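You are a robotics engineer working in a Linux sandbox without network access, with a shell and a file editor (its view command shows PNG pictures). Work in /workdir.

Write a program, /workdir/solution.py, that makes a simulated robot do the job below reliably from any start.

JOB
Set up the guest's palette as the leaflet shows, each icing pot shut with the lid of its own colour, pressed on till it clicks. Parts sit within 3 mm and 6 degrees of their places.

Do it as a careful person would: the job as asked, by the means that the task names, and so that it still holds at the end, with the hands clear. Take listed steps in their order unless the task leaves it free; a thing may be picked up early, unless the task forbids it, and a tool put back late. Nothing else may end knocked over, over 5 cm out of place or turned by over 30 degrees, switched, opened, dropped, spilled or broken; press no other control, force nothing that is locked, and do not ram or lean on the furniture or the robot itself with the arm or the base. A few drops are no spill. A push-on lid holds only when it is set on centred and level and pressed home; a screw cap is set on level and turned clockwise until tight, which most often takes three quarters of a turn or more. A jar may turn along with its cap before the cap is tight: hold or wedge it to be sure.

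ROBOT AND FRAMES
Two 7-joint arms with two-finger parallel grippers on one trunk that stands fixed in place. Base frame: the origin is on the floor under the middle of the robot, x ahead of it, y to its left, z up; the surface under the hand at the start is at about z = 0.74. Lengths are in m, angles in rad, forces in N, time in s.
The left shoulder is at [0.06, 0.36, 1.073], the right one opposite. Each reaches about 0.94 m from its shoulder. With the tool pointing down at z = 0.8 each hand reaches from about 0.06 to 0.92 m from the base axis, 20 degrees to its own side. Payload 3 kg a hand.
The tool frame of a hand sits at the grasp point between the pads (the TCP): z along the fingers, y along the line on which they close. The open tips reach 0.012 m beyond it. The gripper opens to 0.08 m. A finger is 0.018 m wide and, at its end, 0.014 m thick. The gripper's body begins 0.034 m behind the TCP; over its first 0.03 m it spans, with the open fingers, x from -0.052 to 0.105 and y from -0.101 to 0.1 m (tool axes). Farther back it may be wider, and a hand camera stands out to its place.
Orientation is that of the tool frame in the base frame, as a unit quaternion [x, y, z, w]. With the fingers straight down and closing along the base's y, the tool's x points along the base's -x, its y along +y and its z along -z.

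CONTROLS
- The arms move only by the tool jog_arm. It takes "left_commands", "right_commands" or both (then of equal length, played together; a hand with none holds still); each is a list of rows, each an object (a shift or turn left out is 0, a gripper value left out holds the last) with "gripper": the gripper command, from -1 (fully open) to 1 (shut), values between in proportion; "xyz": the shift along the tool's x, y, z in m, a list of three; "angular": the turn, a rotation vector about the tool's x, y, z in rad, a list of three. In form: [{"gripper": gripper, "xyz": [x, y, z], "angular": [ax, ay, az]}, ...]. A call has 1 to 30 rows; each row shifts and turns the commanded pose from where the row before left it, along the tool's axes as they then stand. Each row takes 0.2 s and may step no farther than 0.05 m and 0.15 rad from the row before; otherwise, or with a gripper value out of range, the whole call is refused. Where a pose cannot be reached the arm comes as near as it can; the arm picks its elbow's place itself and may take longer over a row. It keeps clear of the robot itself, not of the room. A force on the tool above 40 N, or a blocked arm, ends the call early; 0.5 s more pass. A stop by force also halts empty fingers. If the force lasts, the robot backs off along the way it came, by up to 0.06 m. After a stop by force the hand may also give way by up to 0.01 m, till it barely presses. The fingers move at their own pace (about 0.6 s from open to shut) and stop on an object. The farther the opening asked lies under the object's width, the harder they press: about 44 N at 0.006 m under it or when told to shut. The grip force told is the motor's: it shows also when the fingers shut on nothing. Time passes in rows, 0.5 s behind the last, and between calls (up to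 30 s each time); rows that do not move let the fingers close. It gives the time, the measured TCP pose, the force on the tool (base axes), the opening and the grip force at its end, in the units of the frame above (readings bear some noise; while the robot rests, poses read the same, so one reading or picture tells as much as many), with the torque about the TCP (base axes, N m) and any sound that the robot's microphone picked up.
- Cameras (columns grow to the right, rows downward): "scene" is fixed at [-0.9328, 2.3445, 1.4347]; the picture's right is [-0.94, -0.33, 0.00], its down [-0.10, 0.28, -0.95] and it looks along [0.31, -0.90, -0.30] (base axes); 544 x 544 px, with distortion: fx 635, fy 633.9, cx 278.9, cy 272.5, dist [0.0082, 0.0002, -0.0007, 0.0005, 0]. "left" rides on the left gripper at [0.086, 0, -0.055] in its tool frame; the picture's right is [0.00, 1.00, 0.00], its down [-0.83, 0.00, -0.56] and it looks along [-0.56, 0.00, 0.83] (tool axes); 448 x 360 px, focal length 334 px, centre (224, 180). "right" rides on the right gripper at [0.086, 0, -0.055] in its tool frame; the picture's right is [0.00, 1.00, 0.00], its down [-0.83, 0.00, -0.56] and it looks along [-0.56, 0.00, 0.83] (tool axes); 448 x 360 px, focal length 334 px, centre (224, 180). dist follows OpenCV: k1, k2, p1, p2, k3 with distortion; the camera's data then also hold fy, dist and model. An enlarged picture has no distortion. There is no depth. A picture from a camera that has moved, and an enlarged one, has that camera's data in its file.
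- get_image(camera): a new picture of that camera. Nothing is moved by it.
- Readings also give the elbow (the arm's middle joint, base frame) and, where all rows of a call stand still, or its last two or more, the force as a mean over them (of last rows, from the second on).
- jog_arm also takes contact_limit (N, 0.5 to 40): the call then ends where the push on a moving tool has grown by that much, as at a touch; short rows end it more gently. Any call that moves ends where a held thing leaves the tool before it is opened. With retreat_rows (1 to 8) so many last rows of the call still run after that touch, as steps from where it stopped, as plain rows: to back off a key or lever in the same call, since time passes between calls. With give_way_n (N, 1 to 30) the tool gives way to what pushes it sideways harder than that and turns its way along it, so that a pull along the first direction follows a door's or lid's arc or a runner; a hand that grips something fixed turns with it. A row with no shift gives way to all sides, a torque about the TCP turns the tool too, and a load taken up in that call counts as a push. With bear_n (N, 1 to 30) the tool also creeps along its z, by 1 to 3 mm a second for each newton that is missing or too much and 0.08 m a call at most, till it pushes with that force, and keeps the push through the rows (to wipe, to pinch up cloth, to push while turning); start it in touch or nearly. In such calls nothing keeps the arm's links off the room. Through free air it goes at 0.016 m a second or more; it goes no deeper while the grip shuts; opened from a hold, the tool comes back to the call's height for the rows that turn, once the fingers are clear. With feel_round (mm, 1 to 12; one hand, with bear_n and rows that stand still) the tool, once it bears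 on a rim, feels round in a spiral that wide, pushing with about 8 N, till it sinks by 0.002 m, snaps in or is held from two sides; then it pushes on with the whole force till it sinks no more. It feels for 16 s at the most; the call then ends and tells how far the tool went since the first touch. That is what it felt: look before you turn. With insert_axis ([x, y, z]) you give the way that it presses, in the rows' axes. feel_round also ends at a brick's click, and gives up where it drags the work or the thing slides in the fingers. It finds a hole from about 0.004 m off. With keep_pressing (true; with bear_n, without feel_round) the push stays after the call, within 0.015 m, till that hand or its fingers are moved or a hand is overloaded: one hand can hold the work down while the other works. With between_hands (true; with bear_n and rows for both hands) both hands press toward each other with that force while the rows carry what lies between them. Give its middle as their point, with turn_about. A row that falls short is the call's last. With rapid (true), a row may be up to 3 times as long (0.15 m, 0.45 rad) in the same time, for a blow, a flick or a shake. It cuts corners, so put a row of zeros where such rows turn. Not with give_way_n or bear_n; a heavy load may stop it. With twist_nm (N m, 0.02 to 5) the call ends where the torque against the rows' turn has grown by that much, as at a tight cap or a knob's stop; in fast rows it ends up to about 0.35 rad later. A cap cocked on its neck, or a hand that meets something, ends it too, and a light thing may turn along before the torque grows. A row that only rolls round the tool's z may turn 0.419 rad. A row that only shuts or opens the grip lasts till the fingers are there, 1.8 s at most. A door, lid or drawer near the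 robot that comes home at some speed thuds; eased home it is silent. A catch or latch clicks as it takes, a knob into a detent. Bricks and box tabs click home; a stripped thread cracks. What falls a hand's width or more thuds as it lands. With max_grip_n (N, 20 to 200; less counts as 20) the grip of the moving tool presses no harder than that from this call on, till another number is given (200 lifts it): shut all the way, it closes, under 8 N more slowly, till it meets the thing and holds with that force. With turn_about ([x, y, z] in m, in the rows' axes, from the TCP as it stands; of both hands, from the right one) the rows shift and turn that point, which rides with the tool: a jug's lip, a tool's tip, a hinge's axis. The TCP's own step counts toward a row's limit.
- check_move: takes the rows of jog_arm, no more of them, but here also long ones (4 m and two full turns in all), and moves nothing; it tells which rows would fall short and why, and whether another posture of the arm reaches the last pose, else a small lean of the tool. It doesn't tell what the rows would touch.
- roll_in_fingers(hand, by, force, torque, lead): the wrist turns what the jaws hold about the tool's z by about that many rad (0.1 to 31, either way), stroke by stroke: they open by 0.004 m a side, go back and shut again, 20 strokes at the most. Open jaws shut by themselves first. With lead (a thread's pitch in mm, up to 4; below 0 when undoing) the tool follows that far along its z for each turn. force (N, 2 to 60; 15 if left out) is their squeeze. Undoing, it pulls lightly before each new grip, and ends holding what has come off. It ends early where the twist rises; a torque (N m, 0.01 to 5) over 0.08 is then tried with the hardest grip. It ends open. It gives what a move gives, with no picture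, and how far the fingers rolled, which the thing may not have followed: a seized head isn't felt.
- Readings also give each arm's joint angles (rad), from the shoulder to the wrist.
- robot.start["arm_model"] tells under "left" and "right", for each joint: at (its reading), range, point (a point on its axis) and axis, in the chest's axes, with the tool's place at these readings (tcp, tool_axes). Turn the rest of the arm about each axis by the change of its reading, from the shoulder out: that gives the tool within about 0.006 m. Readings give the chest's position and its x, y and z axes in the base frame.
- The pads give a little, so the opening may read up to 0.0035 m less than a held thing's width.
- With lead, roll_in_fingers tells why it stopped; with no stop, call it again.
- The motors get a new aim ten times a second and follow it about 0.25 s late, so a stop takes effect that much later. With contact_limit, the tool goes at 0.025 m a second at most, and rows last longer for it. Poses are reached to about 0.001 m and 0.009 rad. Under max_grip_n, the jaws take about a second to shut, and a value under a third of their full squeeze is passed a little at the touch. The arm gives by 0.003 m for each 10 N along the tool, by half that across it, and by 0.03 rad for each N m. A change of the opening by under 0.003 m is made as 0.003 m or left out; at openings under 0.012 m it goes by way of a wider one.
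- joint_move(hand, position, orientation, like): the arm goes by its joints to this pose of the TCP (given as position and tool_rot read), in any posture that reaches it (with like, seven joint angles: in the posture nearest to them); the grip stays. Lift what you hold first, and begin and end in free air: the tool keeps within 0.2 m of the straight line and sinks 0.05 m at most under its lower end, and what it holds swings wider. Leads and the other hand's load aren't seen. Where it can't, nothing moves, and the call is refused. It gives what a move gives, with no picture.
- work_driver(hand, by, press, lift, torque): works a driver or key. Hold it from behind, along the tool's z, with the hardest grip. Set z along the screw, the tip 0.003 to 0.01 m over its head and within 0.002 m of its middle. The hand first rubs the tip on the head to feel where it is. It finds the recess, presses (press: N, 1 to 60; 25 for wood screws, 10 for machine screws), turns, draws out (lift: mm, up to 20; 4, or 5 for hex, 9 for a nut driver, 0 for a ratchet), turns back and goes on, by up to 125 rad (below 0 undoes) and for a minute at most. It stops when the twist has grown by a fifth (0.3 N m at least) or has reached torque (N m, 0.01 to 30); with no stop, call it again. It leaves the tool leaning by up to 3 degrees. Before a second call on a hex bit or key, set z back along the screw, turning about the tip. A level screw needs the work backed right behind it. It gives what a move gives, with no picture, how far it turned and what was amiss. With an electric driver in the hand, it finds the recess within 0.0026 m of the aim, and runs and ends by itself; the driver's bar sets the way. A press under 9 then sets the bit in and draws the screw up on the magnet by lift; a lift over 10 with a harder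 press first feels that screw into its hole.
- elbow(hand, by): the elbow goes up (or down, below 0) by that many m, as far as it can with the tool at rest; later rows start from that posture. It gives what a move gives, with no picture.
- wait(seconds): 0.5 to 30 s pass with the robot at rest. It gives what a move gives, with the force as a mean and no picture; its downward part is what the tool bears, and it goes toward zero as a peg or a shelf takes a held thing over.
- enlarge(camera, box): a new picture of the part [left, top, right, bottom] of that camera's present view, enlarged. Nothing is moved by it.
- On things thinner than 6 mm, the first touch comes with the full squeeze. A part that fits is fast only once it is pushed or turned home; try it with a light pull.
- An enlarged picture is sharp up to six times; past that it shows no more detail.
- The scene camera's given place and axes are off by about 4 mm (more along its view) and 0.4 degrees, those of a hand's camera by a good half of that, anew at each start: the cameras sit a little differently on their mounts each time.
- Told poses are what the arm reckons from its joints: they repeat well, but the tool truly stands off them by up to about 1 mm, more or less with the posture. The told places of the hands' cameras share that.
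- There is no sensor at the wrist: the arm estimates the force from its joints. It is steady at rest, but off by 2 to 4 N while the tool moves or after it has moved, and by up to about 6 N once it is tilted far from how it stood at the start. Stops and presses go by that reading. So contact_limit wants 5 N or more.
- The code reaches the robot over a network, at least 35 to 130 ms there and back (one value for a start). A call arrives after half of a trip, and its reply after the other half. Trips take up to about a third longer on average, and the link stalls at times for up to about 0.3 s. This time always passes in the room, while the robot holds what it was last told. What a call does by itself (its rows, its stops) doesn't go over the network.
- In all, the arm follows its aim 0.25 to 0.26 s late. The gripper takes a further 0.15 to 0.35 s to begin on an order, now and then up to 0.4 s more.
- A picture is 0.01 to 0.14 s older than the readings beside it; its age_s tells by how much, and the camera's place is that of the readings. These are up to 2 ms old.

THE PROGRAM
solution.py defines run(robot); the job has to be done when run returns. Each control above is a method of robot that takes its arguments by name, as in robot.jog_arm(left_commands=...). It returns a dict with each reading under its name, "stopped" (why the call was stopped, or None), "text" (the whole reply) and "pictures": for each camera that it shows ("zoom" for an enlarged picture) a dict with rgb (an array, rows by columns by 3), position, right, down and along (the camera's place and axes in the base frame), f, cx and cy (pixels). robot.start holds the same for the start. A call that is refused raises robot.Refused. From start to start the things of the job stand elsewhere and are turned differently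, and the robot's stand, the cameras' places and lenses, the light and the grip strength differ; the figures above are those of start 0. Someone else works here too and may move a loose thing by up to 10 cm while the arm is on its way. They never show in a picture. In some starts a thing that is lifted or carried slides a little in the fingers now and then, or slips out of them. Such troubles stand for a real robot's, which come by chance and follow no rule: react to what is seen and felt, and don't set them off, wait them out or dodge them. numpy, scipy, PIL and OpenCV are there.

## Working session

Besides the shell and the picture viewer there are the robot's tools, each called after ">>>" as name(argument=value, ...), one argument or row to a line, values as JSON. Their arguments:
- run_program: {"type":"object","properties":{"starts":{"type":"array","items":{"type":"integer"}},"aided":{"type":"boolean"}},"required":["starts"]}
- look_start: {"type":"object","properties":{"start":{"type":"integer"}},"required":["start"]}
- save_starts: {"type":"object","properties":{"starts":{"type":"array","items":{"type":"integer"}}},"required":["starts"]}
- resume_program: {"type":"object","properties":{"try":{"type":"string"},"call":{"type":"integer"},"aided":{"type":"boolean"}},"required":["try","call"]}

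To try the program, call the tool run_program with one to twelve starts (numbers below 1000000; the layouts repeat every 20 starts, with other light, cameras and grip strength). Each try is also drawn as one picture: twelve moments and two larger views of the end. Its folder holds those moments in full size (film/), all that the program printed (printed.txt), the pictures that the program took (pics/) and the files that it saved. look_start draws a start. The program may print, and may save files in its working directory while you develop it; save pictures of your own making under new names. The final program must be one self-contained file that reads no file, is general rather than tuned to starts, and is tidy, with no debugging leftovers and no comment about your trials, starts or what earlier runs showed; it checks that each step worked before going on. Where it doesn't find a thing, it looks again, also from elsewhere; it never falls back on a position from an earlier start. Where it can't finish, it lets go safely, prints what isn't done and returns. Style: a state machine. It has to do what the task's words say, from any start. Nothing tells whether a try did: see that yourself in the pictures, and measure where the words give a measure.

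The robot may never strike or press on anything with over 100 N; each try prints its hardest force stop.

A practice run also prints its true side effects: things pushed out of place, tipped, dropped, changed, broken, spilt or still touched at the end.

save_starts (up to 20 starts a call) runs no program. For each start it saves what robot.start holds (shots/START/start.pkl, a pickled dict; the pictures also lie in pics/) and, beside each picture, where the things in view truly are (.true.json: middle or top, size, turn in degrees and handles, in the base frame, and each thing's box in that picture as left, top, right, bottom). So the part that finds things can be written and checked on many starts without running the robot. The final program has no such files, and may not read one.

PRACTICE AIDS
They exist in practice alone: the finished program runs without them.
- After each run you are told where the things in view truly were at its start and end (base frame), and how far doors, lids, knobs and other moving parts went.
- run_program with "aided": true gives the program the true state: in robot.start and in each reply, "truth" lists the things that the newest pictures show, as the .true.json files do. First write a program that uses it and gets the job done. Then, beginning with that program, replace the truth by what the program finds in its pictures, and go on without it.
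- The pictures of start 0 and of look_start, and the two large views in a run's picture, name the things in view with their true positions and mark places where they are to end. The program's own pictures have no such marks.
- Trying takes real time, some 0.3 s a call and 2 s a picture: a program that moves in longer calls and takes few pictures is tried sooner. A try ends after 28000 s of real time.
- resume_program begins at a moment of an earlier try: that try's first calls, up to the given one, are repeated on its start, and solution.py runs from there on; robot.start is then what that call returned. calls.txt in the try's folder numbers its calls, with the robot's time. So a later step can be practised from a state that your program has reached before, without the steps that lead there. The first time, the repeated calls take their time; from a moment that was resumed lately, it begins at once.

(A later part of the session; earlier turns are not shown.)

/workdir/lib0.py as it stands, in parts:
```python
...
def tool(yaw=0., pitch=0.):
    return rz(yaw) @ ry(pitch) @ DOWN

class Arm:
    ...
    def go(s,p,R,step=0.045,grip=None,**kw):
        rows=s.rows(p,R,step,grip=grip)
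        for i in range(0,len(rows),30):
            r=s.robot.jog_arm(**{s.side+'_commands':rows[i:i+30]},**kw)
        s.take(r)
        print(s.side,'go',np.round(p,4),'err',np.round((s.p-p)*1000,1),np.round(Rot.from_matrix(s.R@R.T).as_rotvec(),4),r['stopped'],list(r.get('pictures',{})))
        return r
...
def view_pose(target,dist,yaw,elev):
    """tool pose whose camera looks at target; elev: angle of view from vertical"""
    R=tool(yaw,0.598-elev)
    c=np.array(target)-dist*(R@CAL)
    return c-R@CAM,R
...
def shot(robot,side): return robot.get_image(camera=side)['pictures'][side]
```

View /workdir/v/a.png

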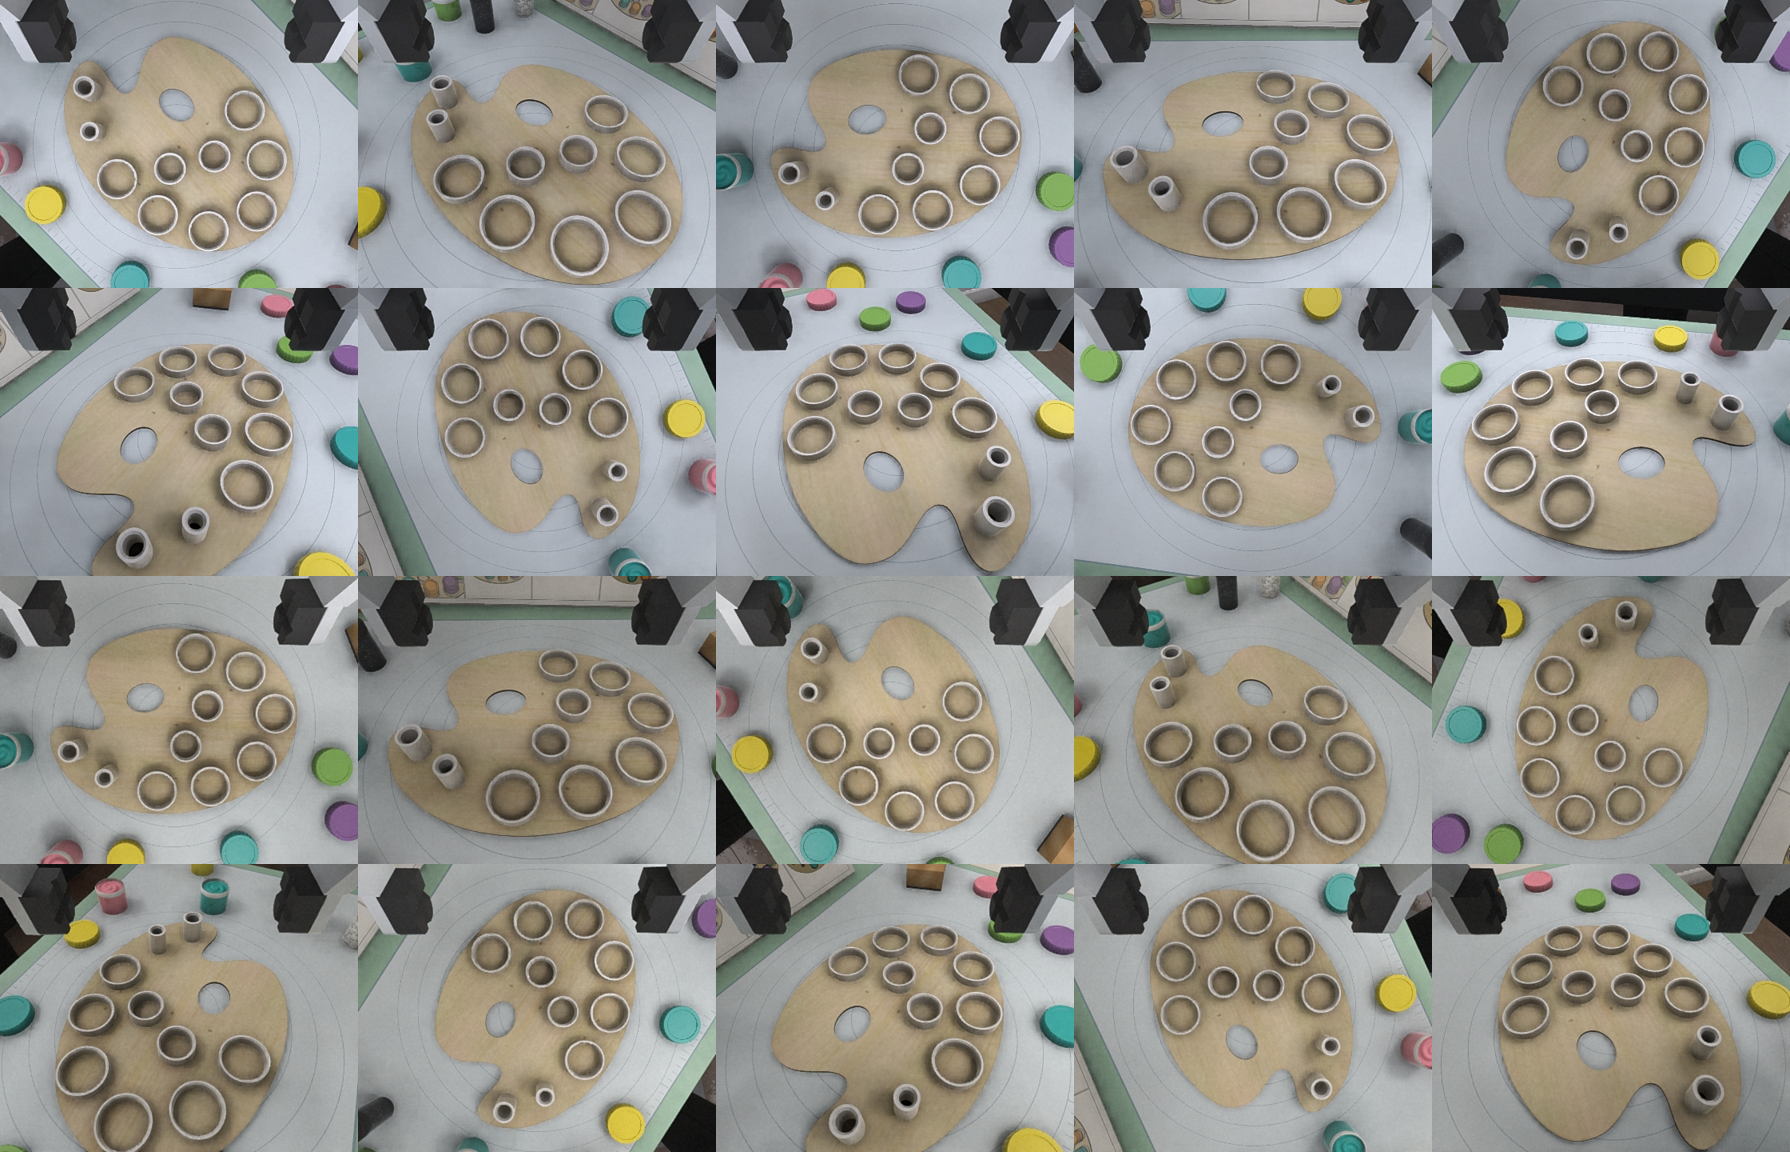

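```bash
cd /workdir; cat > dev.py <<'EOF'
import json, glob, numpy as np, cv2
from PIL import Image
def load(path):
    path=path.replace('.png','')
    d=json.load(open(path+'.json'))
    d={k:(np.array(v) if isinstance(v,list) else v) for k,v in d.items()}
    d['rgb']=np.array(Image.open(path+'.png').convert('RGB'))
    return d
def save(img,name,flip=True):
    Image.fromarray(np.ascontiguousarray(img[::-1,::-1] if flip else img)).save(name)
def tile(ims,cols,flip=True):
    ims=[(i[::-1,::-1] if flip else i) for i in ims]
    h=max(i.shape[0] for i in ims); w=max(i.shape[1] for i in ims)
    M=np.zeros((h*((len(ims)+cols-1)//cols),w*cols,3),np.uint8)
    for k,i in enumerate(ims):
        if i.ndim==2: i=np.dstack([i]*3)
        M[(k//cols)*h:(k//cols)*h+i.shape[0],(k%cols)*w:(k%cols)*w+i.shape[1]]=i
    return M
def dots(rgb,uv,col=(255,0,0),k=2,img=None):
    if img is None: img=cv2.resize(rgb,None,fx=k,fy=k,interpolation=cv2.INTER_CUBIC)
    for u,v in uv:
        x,y=int(round((u+.5)*k-.5)),int(round((v+.5)*k-.5))
        if 0<=x<img.shape[1] and 0<=y<img.shape[0]: img[y,x]=col; img[max(y-1,0):y+1,max(x-1,0):x+1]=col
    return img
EOF
cat > geo.py <<'EOF'
from dev import *
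from scipy.spatial.transform import Rotation as Rot
from scipy.optimize import least_squares
from scipy import ndimage as ndi
files=sorted(glob.glob('runs/004_start0/pics/*.png'))[3:]
pics=[load(f) for f in files]; side=[0 if 'left' in f else 1 for f in files]
extra=['runs/003_start0/pics/%s.png'%n for n in ('014_zoom','015_zoom','018_zoom','013_left','017_left')]
pics+=[load(f) for f in extra]; side+=[0]*5
p0=load('runs/002_start0/pics/011_left')
px=[(501,74),(618,118),(687,217),(642,329),(534,387),(408,396),(528,197),(476,291),(203,296),(286,357)]
typ=[0]*6+[1,1,2,3]
def back(p,u,v,z):
    d=p['along']+p['right']*(u-p['cx'])/p['f']+p['down']*(v-p['cy'])/p['f']
    return p['position']+d*(z-p['position'][2])/d[2]
XY=np.array([back(p0,448-u/2,360-v/2,[.756,.758,.774,.774][t])[:2] for (u,v),t in zip(px,typ)])
for p in pics:
    lab=cv2.cvtColor(p['rgb'].astype(np.float32)/255,cv2.COLOR_RGB2Lab); p['lab']=cv2.GaussianBlur(lab,(0,0),0.6)
N=len(pics)
# params: XY(20) ro(4) ztop(4) ri(4) zfloor(1) mount(12) perview(6N) pp(2) f(2)
x0=np.r_[XY.ravel(),[.0235,.0185,.0105,.009],[.756,.758,.774,.774],[.0215,.0165,.007,.006],.744,np.zeros(12+6*N+4)]
def cam(x,i):
    p=pics[i]; R=np.array([p['right'],p['down'],p['along']]); m=x[33+6*side[i]:39+6*side[i]]+x[45+6*i:51+6*i]
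    return Rot.from_rotvec(m[3:]).as_matrix()@R,p['position']+R.T@m[:3]
def proj(x,i,P):
    R,c=cam(x,i); p=pics[i]; d=(P-c)@R.T
    return d[:,:2]/d[:,2:]*p['f']*(1+x[-2+side[i]])+[p['cx']-.5,p['cy']-.5]
T=np.array(typ)
def pts(x,w,kind,a,dr=0):
    t=T[w]
    r=np.where((kind==0)|(kind==1),x[20+t],x[28+t])+dr
    z=np.where((kind==0)|(kind==2),x[24+t],x[32])
    return np.c_[x[2*w]+r*np.cos(a),x[2*w+1]+r*np.sin(a),z]
def measure(x,i,win):
    R,c=cam(x,i); W=[];K=[];A=[]
    for w in range(10):
        a=np.linspace(0,2*np.pi,48,endpoint=False); t=typ[w]
        v=c[:2]-x[2*w:2*w+2]; f=(v[0]*np.cos(a)+v[1]*np.sin(a))
        sl=np.linalg.norm(v)/(c[2]-.75)*(x[24+t]-x[32])
        for k,m in ((0,f<x[20+t]),(1,f>x[20+t]+.03),(2,(f>x[28+t])&(t<2)),(3,(f<-0.03)&(t<2))):
            W+=[w]*m.sum();K+=[k]*m.sum();A+=list(a[m])
    W,K,A=map(np.array,(W,K,A))
    uv=proj(x,i,pts(x,W,K,A)); tg=proj(x,i,pts(x,W,K,A+.01))-uv; n=np.c_[tg[:,1],-tg[:,0]]; n/=np.linalg.norm(n,axis=1)[:,None]
    o=proj(x,i,pts(x,W,K,A,.001))-uv; n*=np.sign((n*o).sum(1))[:,None]; n[K>=2]*=-1
    scale=pics[i]['f']/np.linalg.norm(c-[.52,-.045,.75])/1000
    s=np.arange(-win*scale-1,win*scale+1.01,.25); S=uv[:,None]+n[:,None]*s[None,:,None]
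    b=ndi.map_coordinates(pics[i]['lab'][...,2],[S[...,1],S[...,0]],order=1)
    g=ndi.gaussian_filter1d(b,3,axis=1,order=1)*4; j=g.argmax(1); r=np.arange(len(j))
    ok=(j>0)&(j<len(s)-1)&(g[r,j]>1.2)&(S.min(1)>2).all(1)&(S.max(1)<[445,357]).all(1)
    j=np.clip(j,1,len(s)-2); d=(g[r,j-1]-g[r,j+1])/(2*(g[r,j-1]-2*g[r,j]+g[r,j+1])-1e-9)
    q=uv+n*(s[j]+.25*d)[:,None]
    return W[ok],K[ok],A[ok],q[ok],n[ok]
x=x0.copy()
for win in (4,2.5,1.5,1.0):
    M=[measure(x,i,win) for i in range(N)]
    def res(x):
        out=[((proj(x,i,pts(x,*M[i][:3]))-M[i][3])*M[i][4]).sum(1)/.4 for i in range(N)]
        return np.concatenate(out)
    sig=np.r_[[1]*32,.0005,([.003]*3+[.005]*3)*2,([.0005]*3+[.0007]*3)*N,1,1,.005,.005]
    for it in range(4):
        r=res(x); J=np.array([(res(x+1e-6*e)-r)/1e-6 for e in np.eye(len(x))]).T
        w=1/(1+(r/(win))**2)/4
        x=x-np.linalg.solve(J.T@(J*w[:,None])+np.diag(1/sig**2),J.T@(w*r)+(x-x0)/sig**2)
    print(win,len(r),np.median(abs(r))*.4)
np.set_printoptions(precision=2,suppress=True,linewidth=150)
xy=x[:20].reshape(-1,2)-[.52,-.045]; print(np.c_[-xy[:,1],xy[:,0]]*1000)
print('ro',x[20:24]*1000,'ztop',x[24:28]*1000,'ri',x[28:32]*1000,x[32]*1000); print(x[33:45]*1000,x[-2:]*1000); print(x[45:-4].reshape(-1,6)*1000)
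np.save('geo.npy',x)
ims=[]
for i in (2,3,N-5,N-4):
    im=dots(pics[i]['rgb'],M[i][3],(0,255,0)); ims.append(dots(None,proj(x,i,pts(x,*M[i][:3])),img=im))
save(tile(ims,2),'v/a.png',False)
# outline from ortho
acc=[]
g=np.mgrid[-130:130:.5,-170:170:.5]/1000
for i in (0,2,4,6,8,10,12,14):
    uv=proj(x,i,np.c_[.52+g[0].ravel(),-.045-g[1].ravel(),np.full(g[0].size,x[32])]).reshape(*g[0].shape,2).astype(np.float32)
    acc.append(cv2.remap(pics[i]['rgb'],uv[...,0],uv[...,1],cv2.INTER_CUBIC))
o=np.median(acc,0).astype(np.uint8); np.save('ortho.npy',o); save(o[::-1],'v/b.png',False)
EOF
time python3 geo.py
```

```text
4 13815 0.31627603960280837
2.5 14551 0.2566651631539276
1.5 14447 0.23238930307315686
1.0 14347 0.19493109716563287
[[  26.52   80.47]
 [  85.82   58.35]
 [ 120.46    8.35]
 [  97.86  -48.04]
 [  42.97  -77.42]
 [ -20.35  -82.25]
 [  39.77   17.68]
 [  13.96  -29.31]
 [-116.66  -32.77]
 [ -77.61  -62.41]]
ro [23.5  18.63 12.02 10.52] ztop [754.42 757.37 773.73 773.64] ri [20.39 15.33  7.    6.  ] 743.8746448208163
[ 0.82 -0.81  3.33 -2.95  1.59  0.1  -1.87  0.29 -0.54  0.64 -0.07 -4.77] [ 0.56 -2.69]
[[ 0.29 -0.06  0.51 -0.   -0.13  0.07]
 [ 0.45 -0.04  0.07 -0.07 -0.15  0.04]
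 [ 0.13 -0.22  0.43 -0.13 -0.1   0.13]
 [ 0.14 -0.2  -0.06 -0.06 -0.08  0.06]
 [-0.43 -0.15  0.38 -0.11  0.18 -0.06]
 [-0.35  0.   -0.32  0.1  -0.04  0.24]
 [-0.45 -0.04  0.19 -0.1   0.24  0.03]
 [-0.37  0.28 -0.29  0.19  0.37  0.02]
 [-0.23  0.48  0.39  0.29  0.1  -0.13]
 [-0.07  0.52 -0.04  0.38  0.09 -0.11]
 [-0.13  0.3   0.08  0.22  0.14  0.1 ]
 [-0.17  0.45 -0.03  0.33  0.03  0.29]
 [-0.31 -0.07 -0.   -0.09  0.26 -0.03]
 [-0.63  0.13 -0.02 -0.07  0.44  0.32]
 [-0.15 -0.64  0.15 -0.41  0.12 -0.21]
 [-0.41 -0.34 -0.36 -0.36 -0.01  0.1 ]
 [ 0.13  0.26  0.01  0.25 -0.16 -0.15]
 [ 0.23  0.52 -0.13  0.34 -0.16 -0.13]
 [ 0.79 -0.53  0.14 -0.34 -0.55 -0.02]
 [ 0.6  -0.08  0.14  0.14 -0.12 -0.36]
 [ 0.25  0.01 -0.31 -0.05 -0.14  0.05]
 [ 0.34 -0.13 -0.36  0.06 -0.21 -0.24]
 [ 0.12 -0.19 -0.24 -0.07 -0.06 -0.09]
 [ 0.26  0.01  0.05 -0.35 -0.24  0.2 ]
 [-0.06 -0.31 -0.32 -0.15  0.2  -0.22]]
real	0m15.601s
user	0m17.334s
sys	0m0.490s
```

View /workdir/v/a.png

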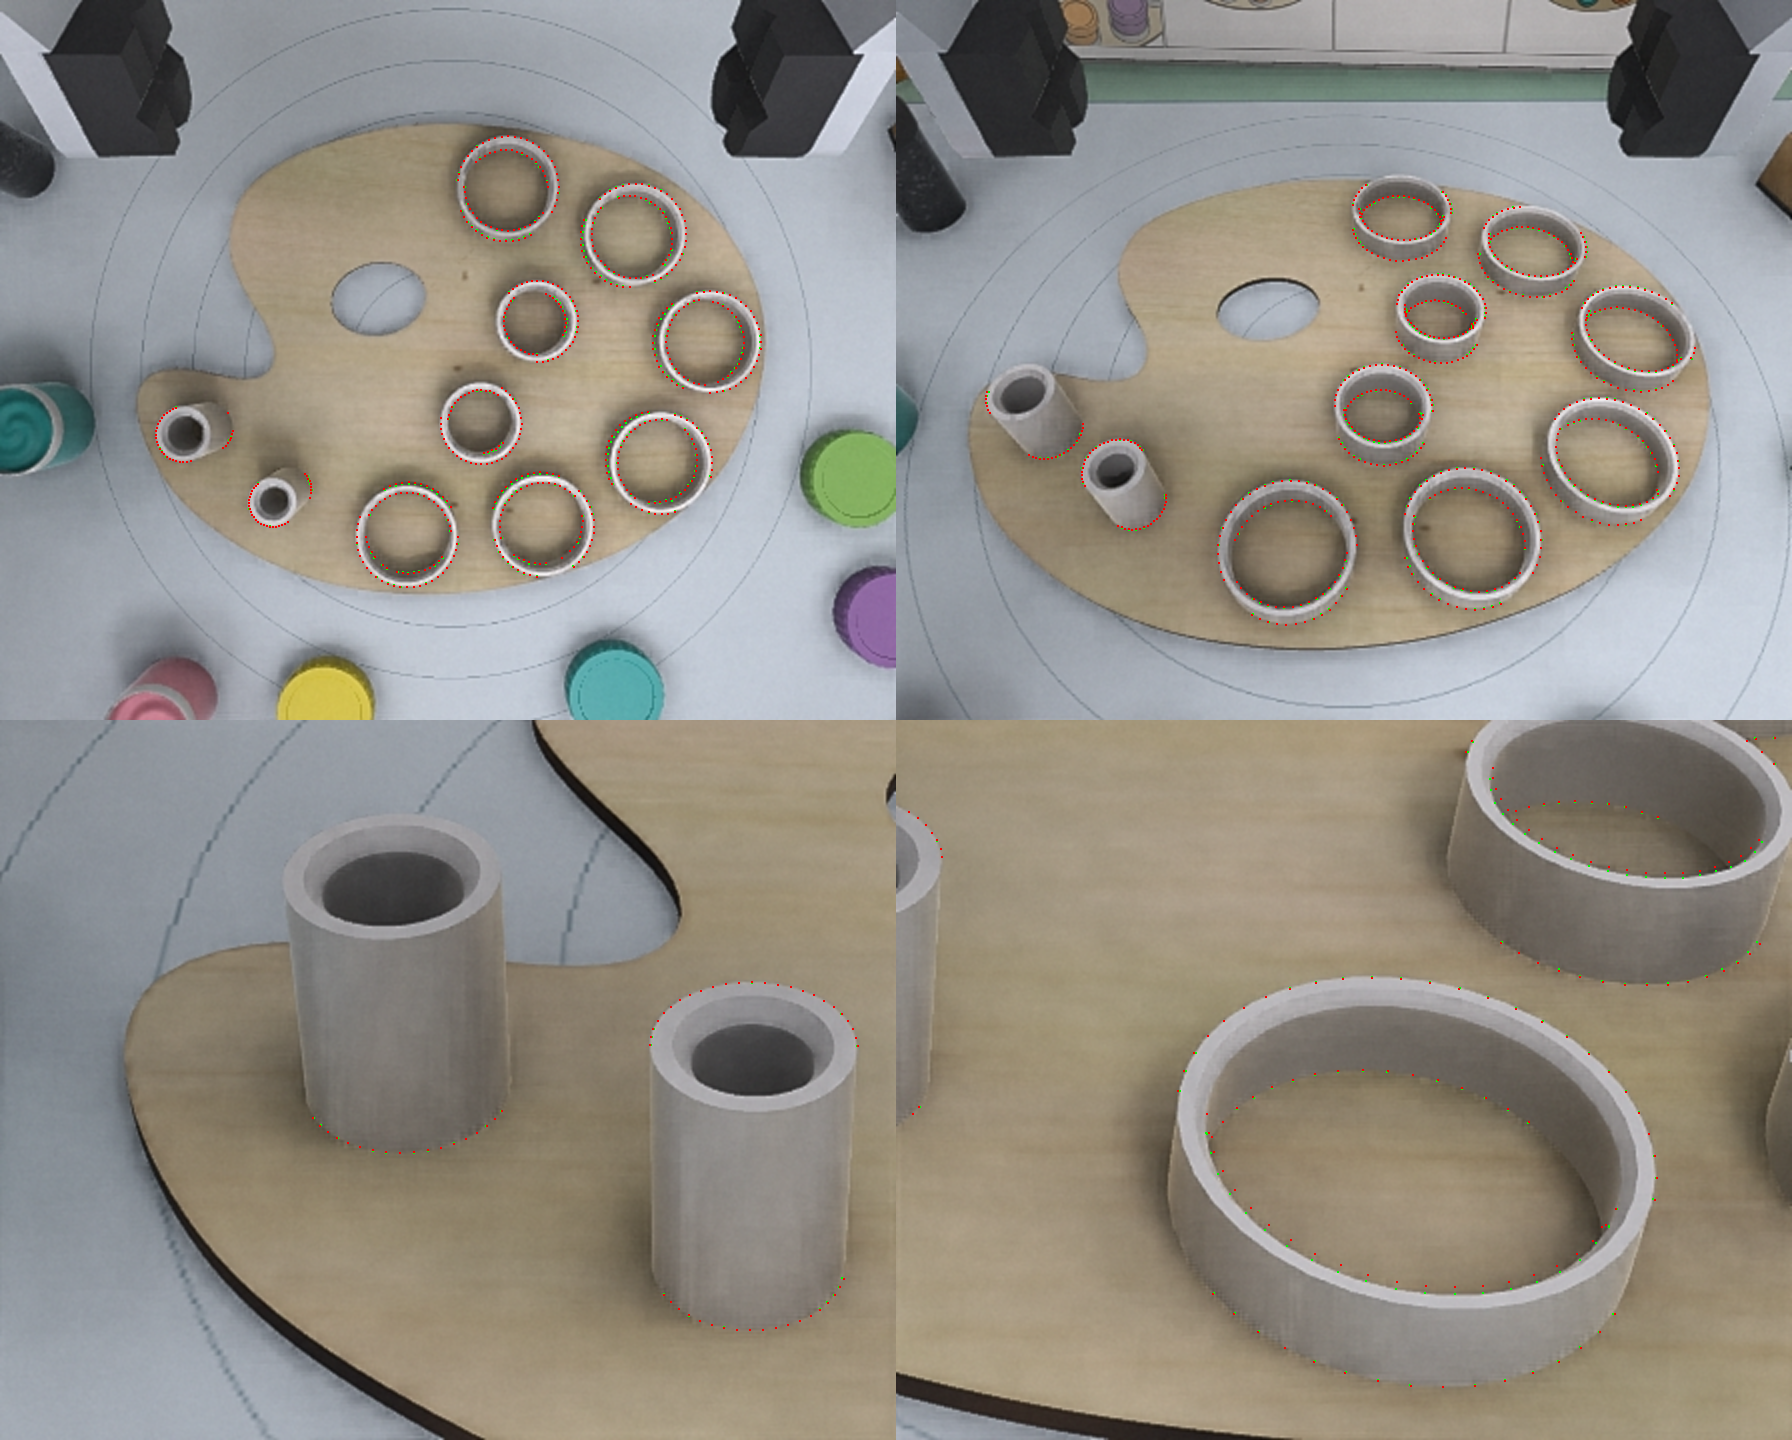

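```bash
cd /workdir; cat >> lib0.py <<'EOF'
def reach(side,p,R):
    S=np.array([0.06,0.36 if side=='left' else -0.36,1.073]); z=R[:,2]
    d=p-0.207*z-S; u=d-(d@z)*z; u/=np.linalg.norm(u)
    return np.linalg.norm(d-0.088*u)
EOF
cat lib0.py > solution.py; cat >> solution.py <<'EOF'
def run(robot):
    L=Arm(robot,'left'); R=Arm(robot,'right')
    C=np.array([t for t in robot.start['truth'] if 'palette' in t['name']][0]['centre']); C[2]=0.74
    for A in (L,R): A.go([A.p[0],A.p[1],max(A.p[2],1.1)],A.R)
    R.go([0.32,-0.52,1.1],tool())
    for A,sg in ((L,1),(R,-1)):
        for dx,elev in ((-0.07,0.1),(0.17,0.35)):
            T=C+[dx,sg*0.18,0]
            while True:
                p,Rm=view_pose(T,0.44/np.cos(elev),0,elev)
                if reach(A.side,p+[0.03,-sg*0.03,0],Rm)<0.69: break
                elev+=0.04
            print('elev',elev)
            for off in ([-0.02,-sg*0.03,0],[-0.02,sg*0.03,0],[0.03,0,0]):
                A.go(p+off,Rm); shot(robot,A.side)
        A.go([0.32,sg*0.52,1.1],tool())
EOF
```

```text
(no output)
```

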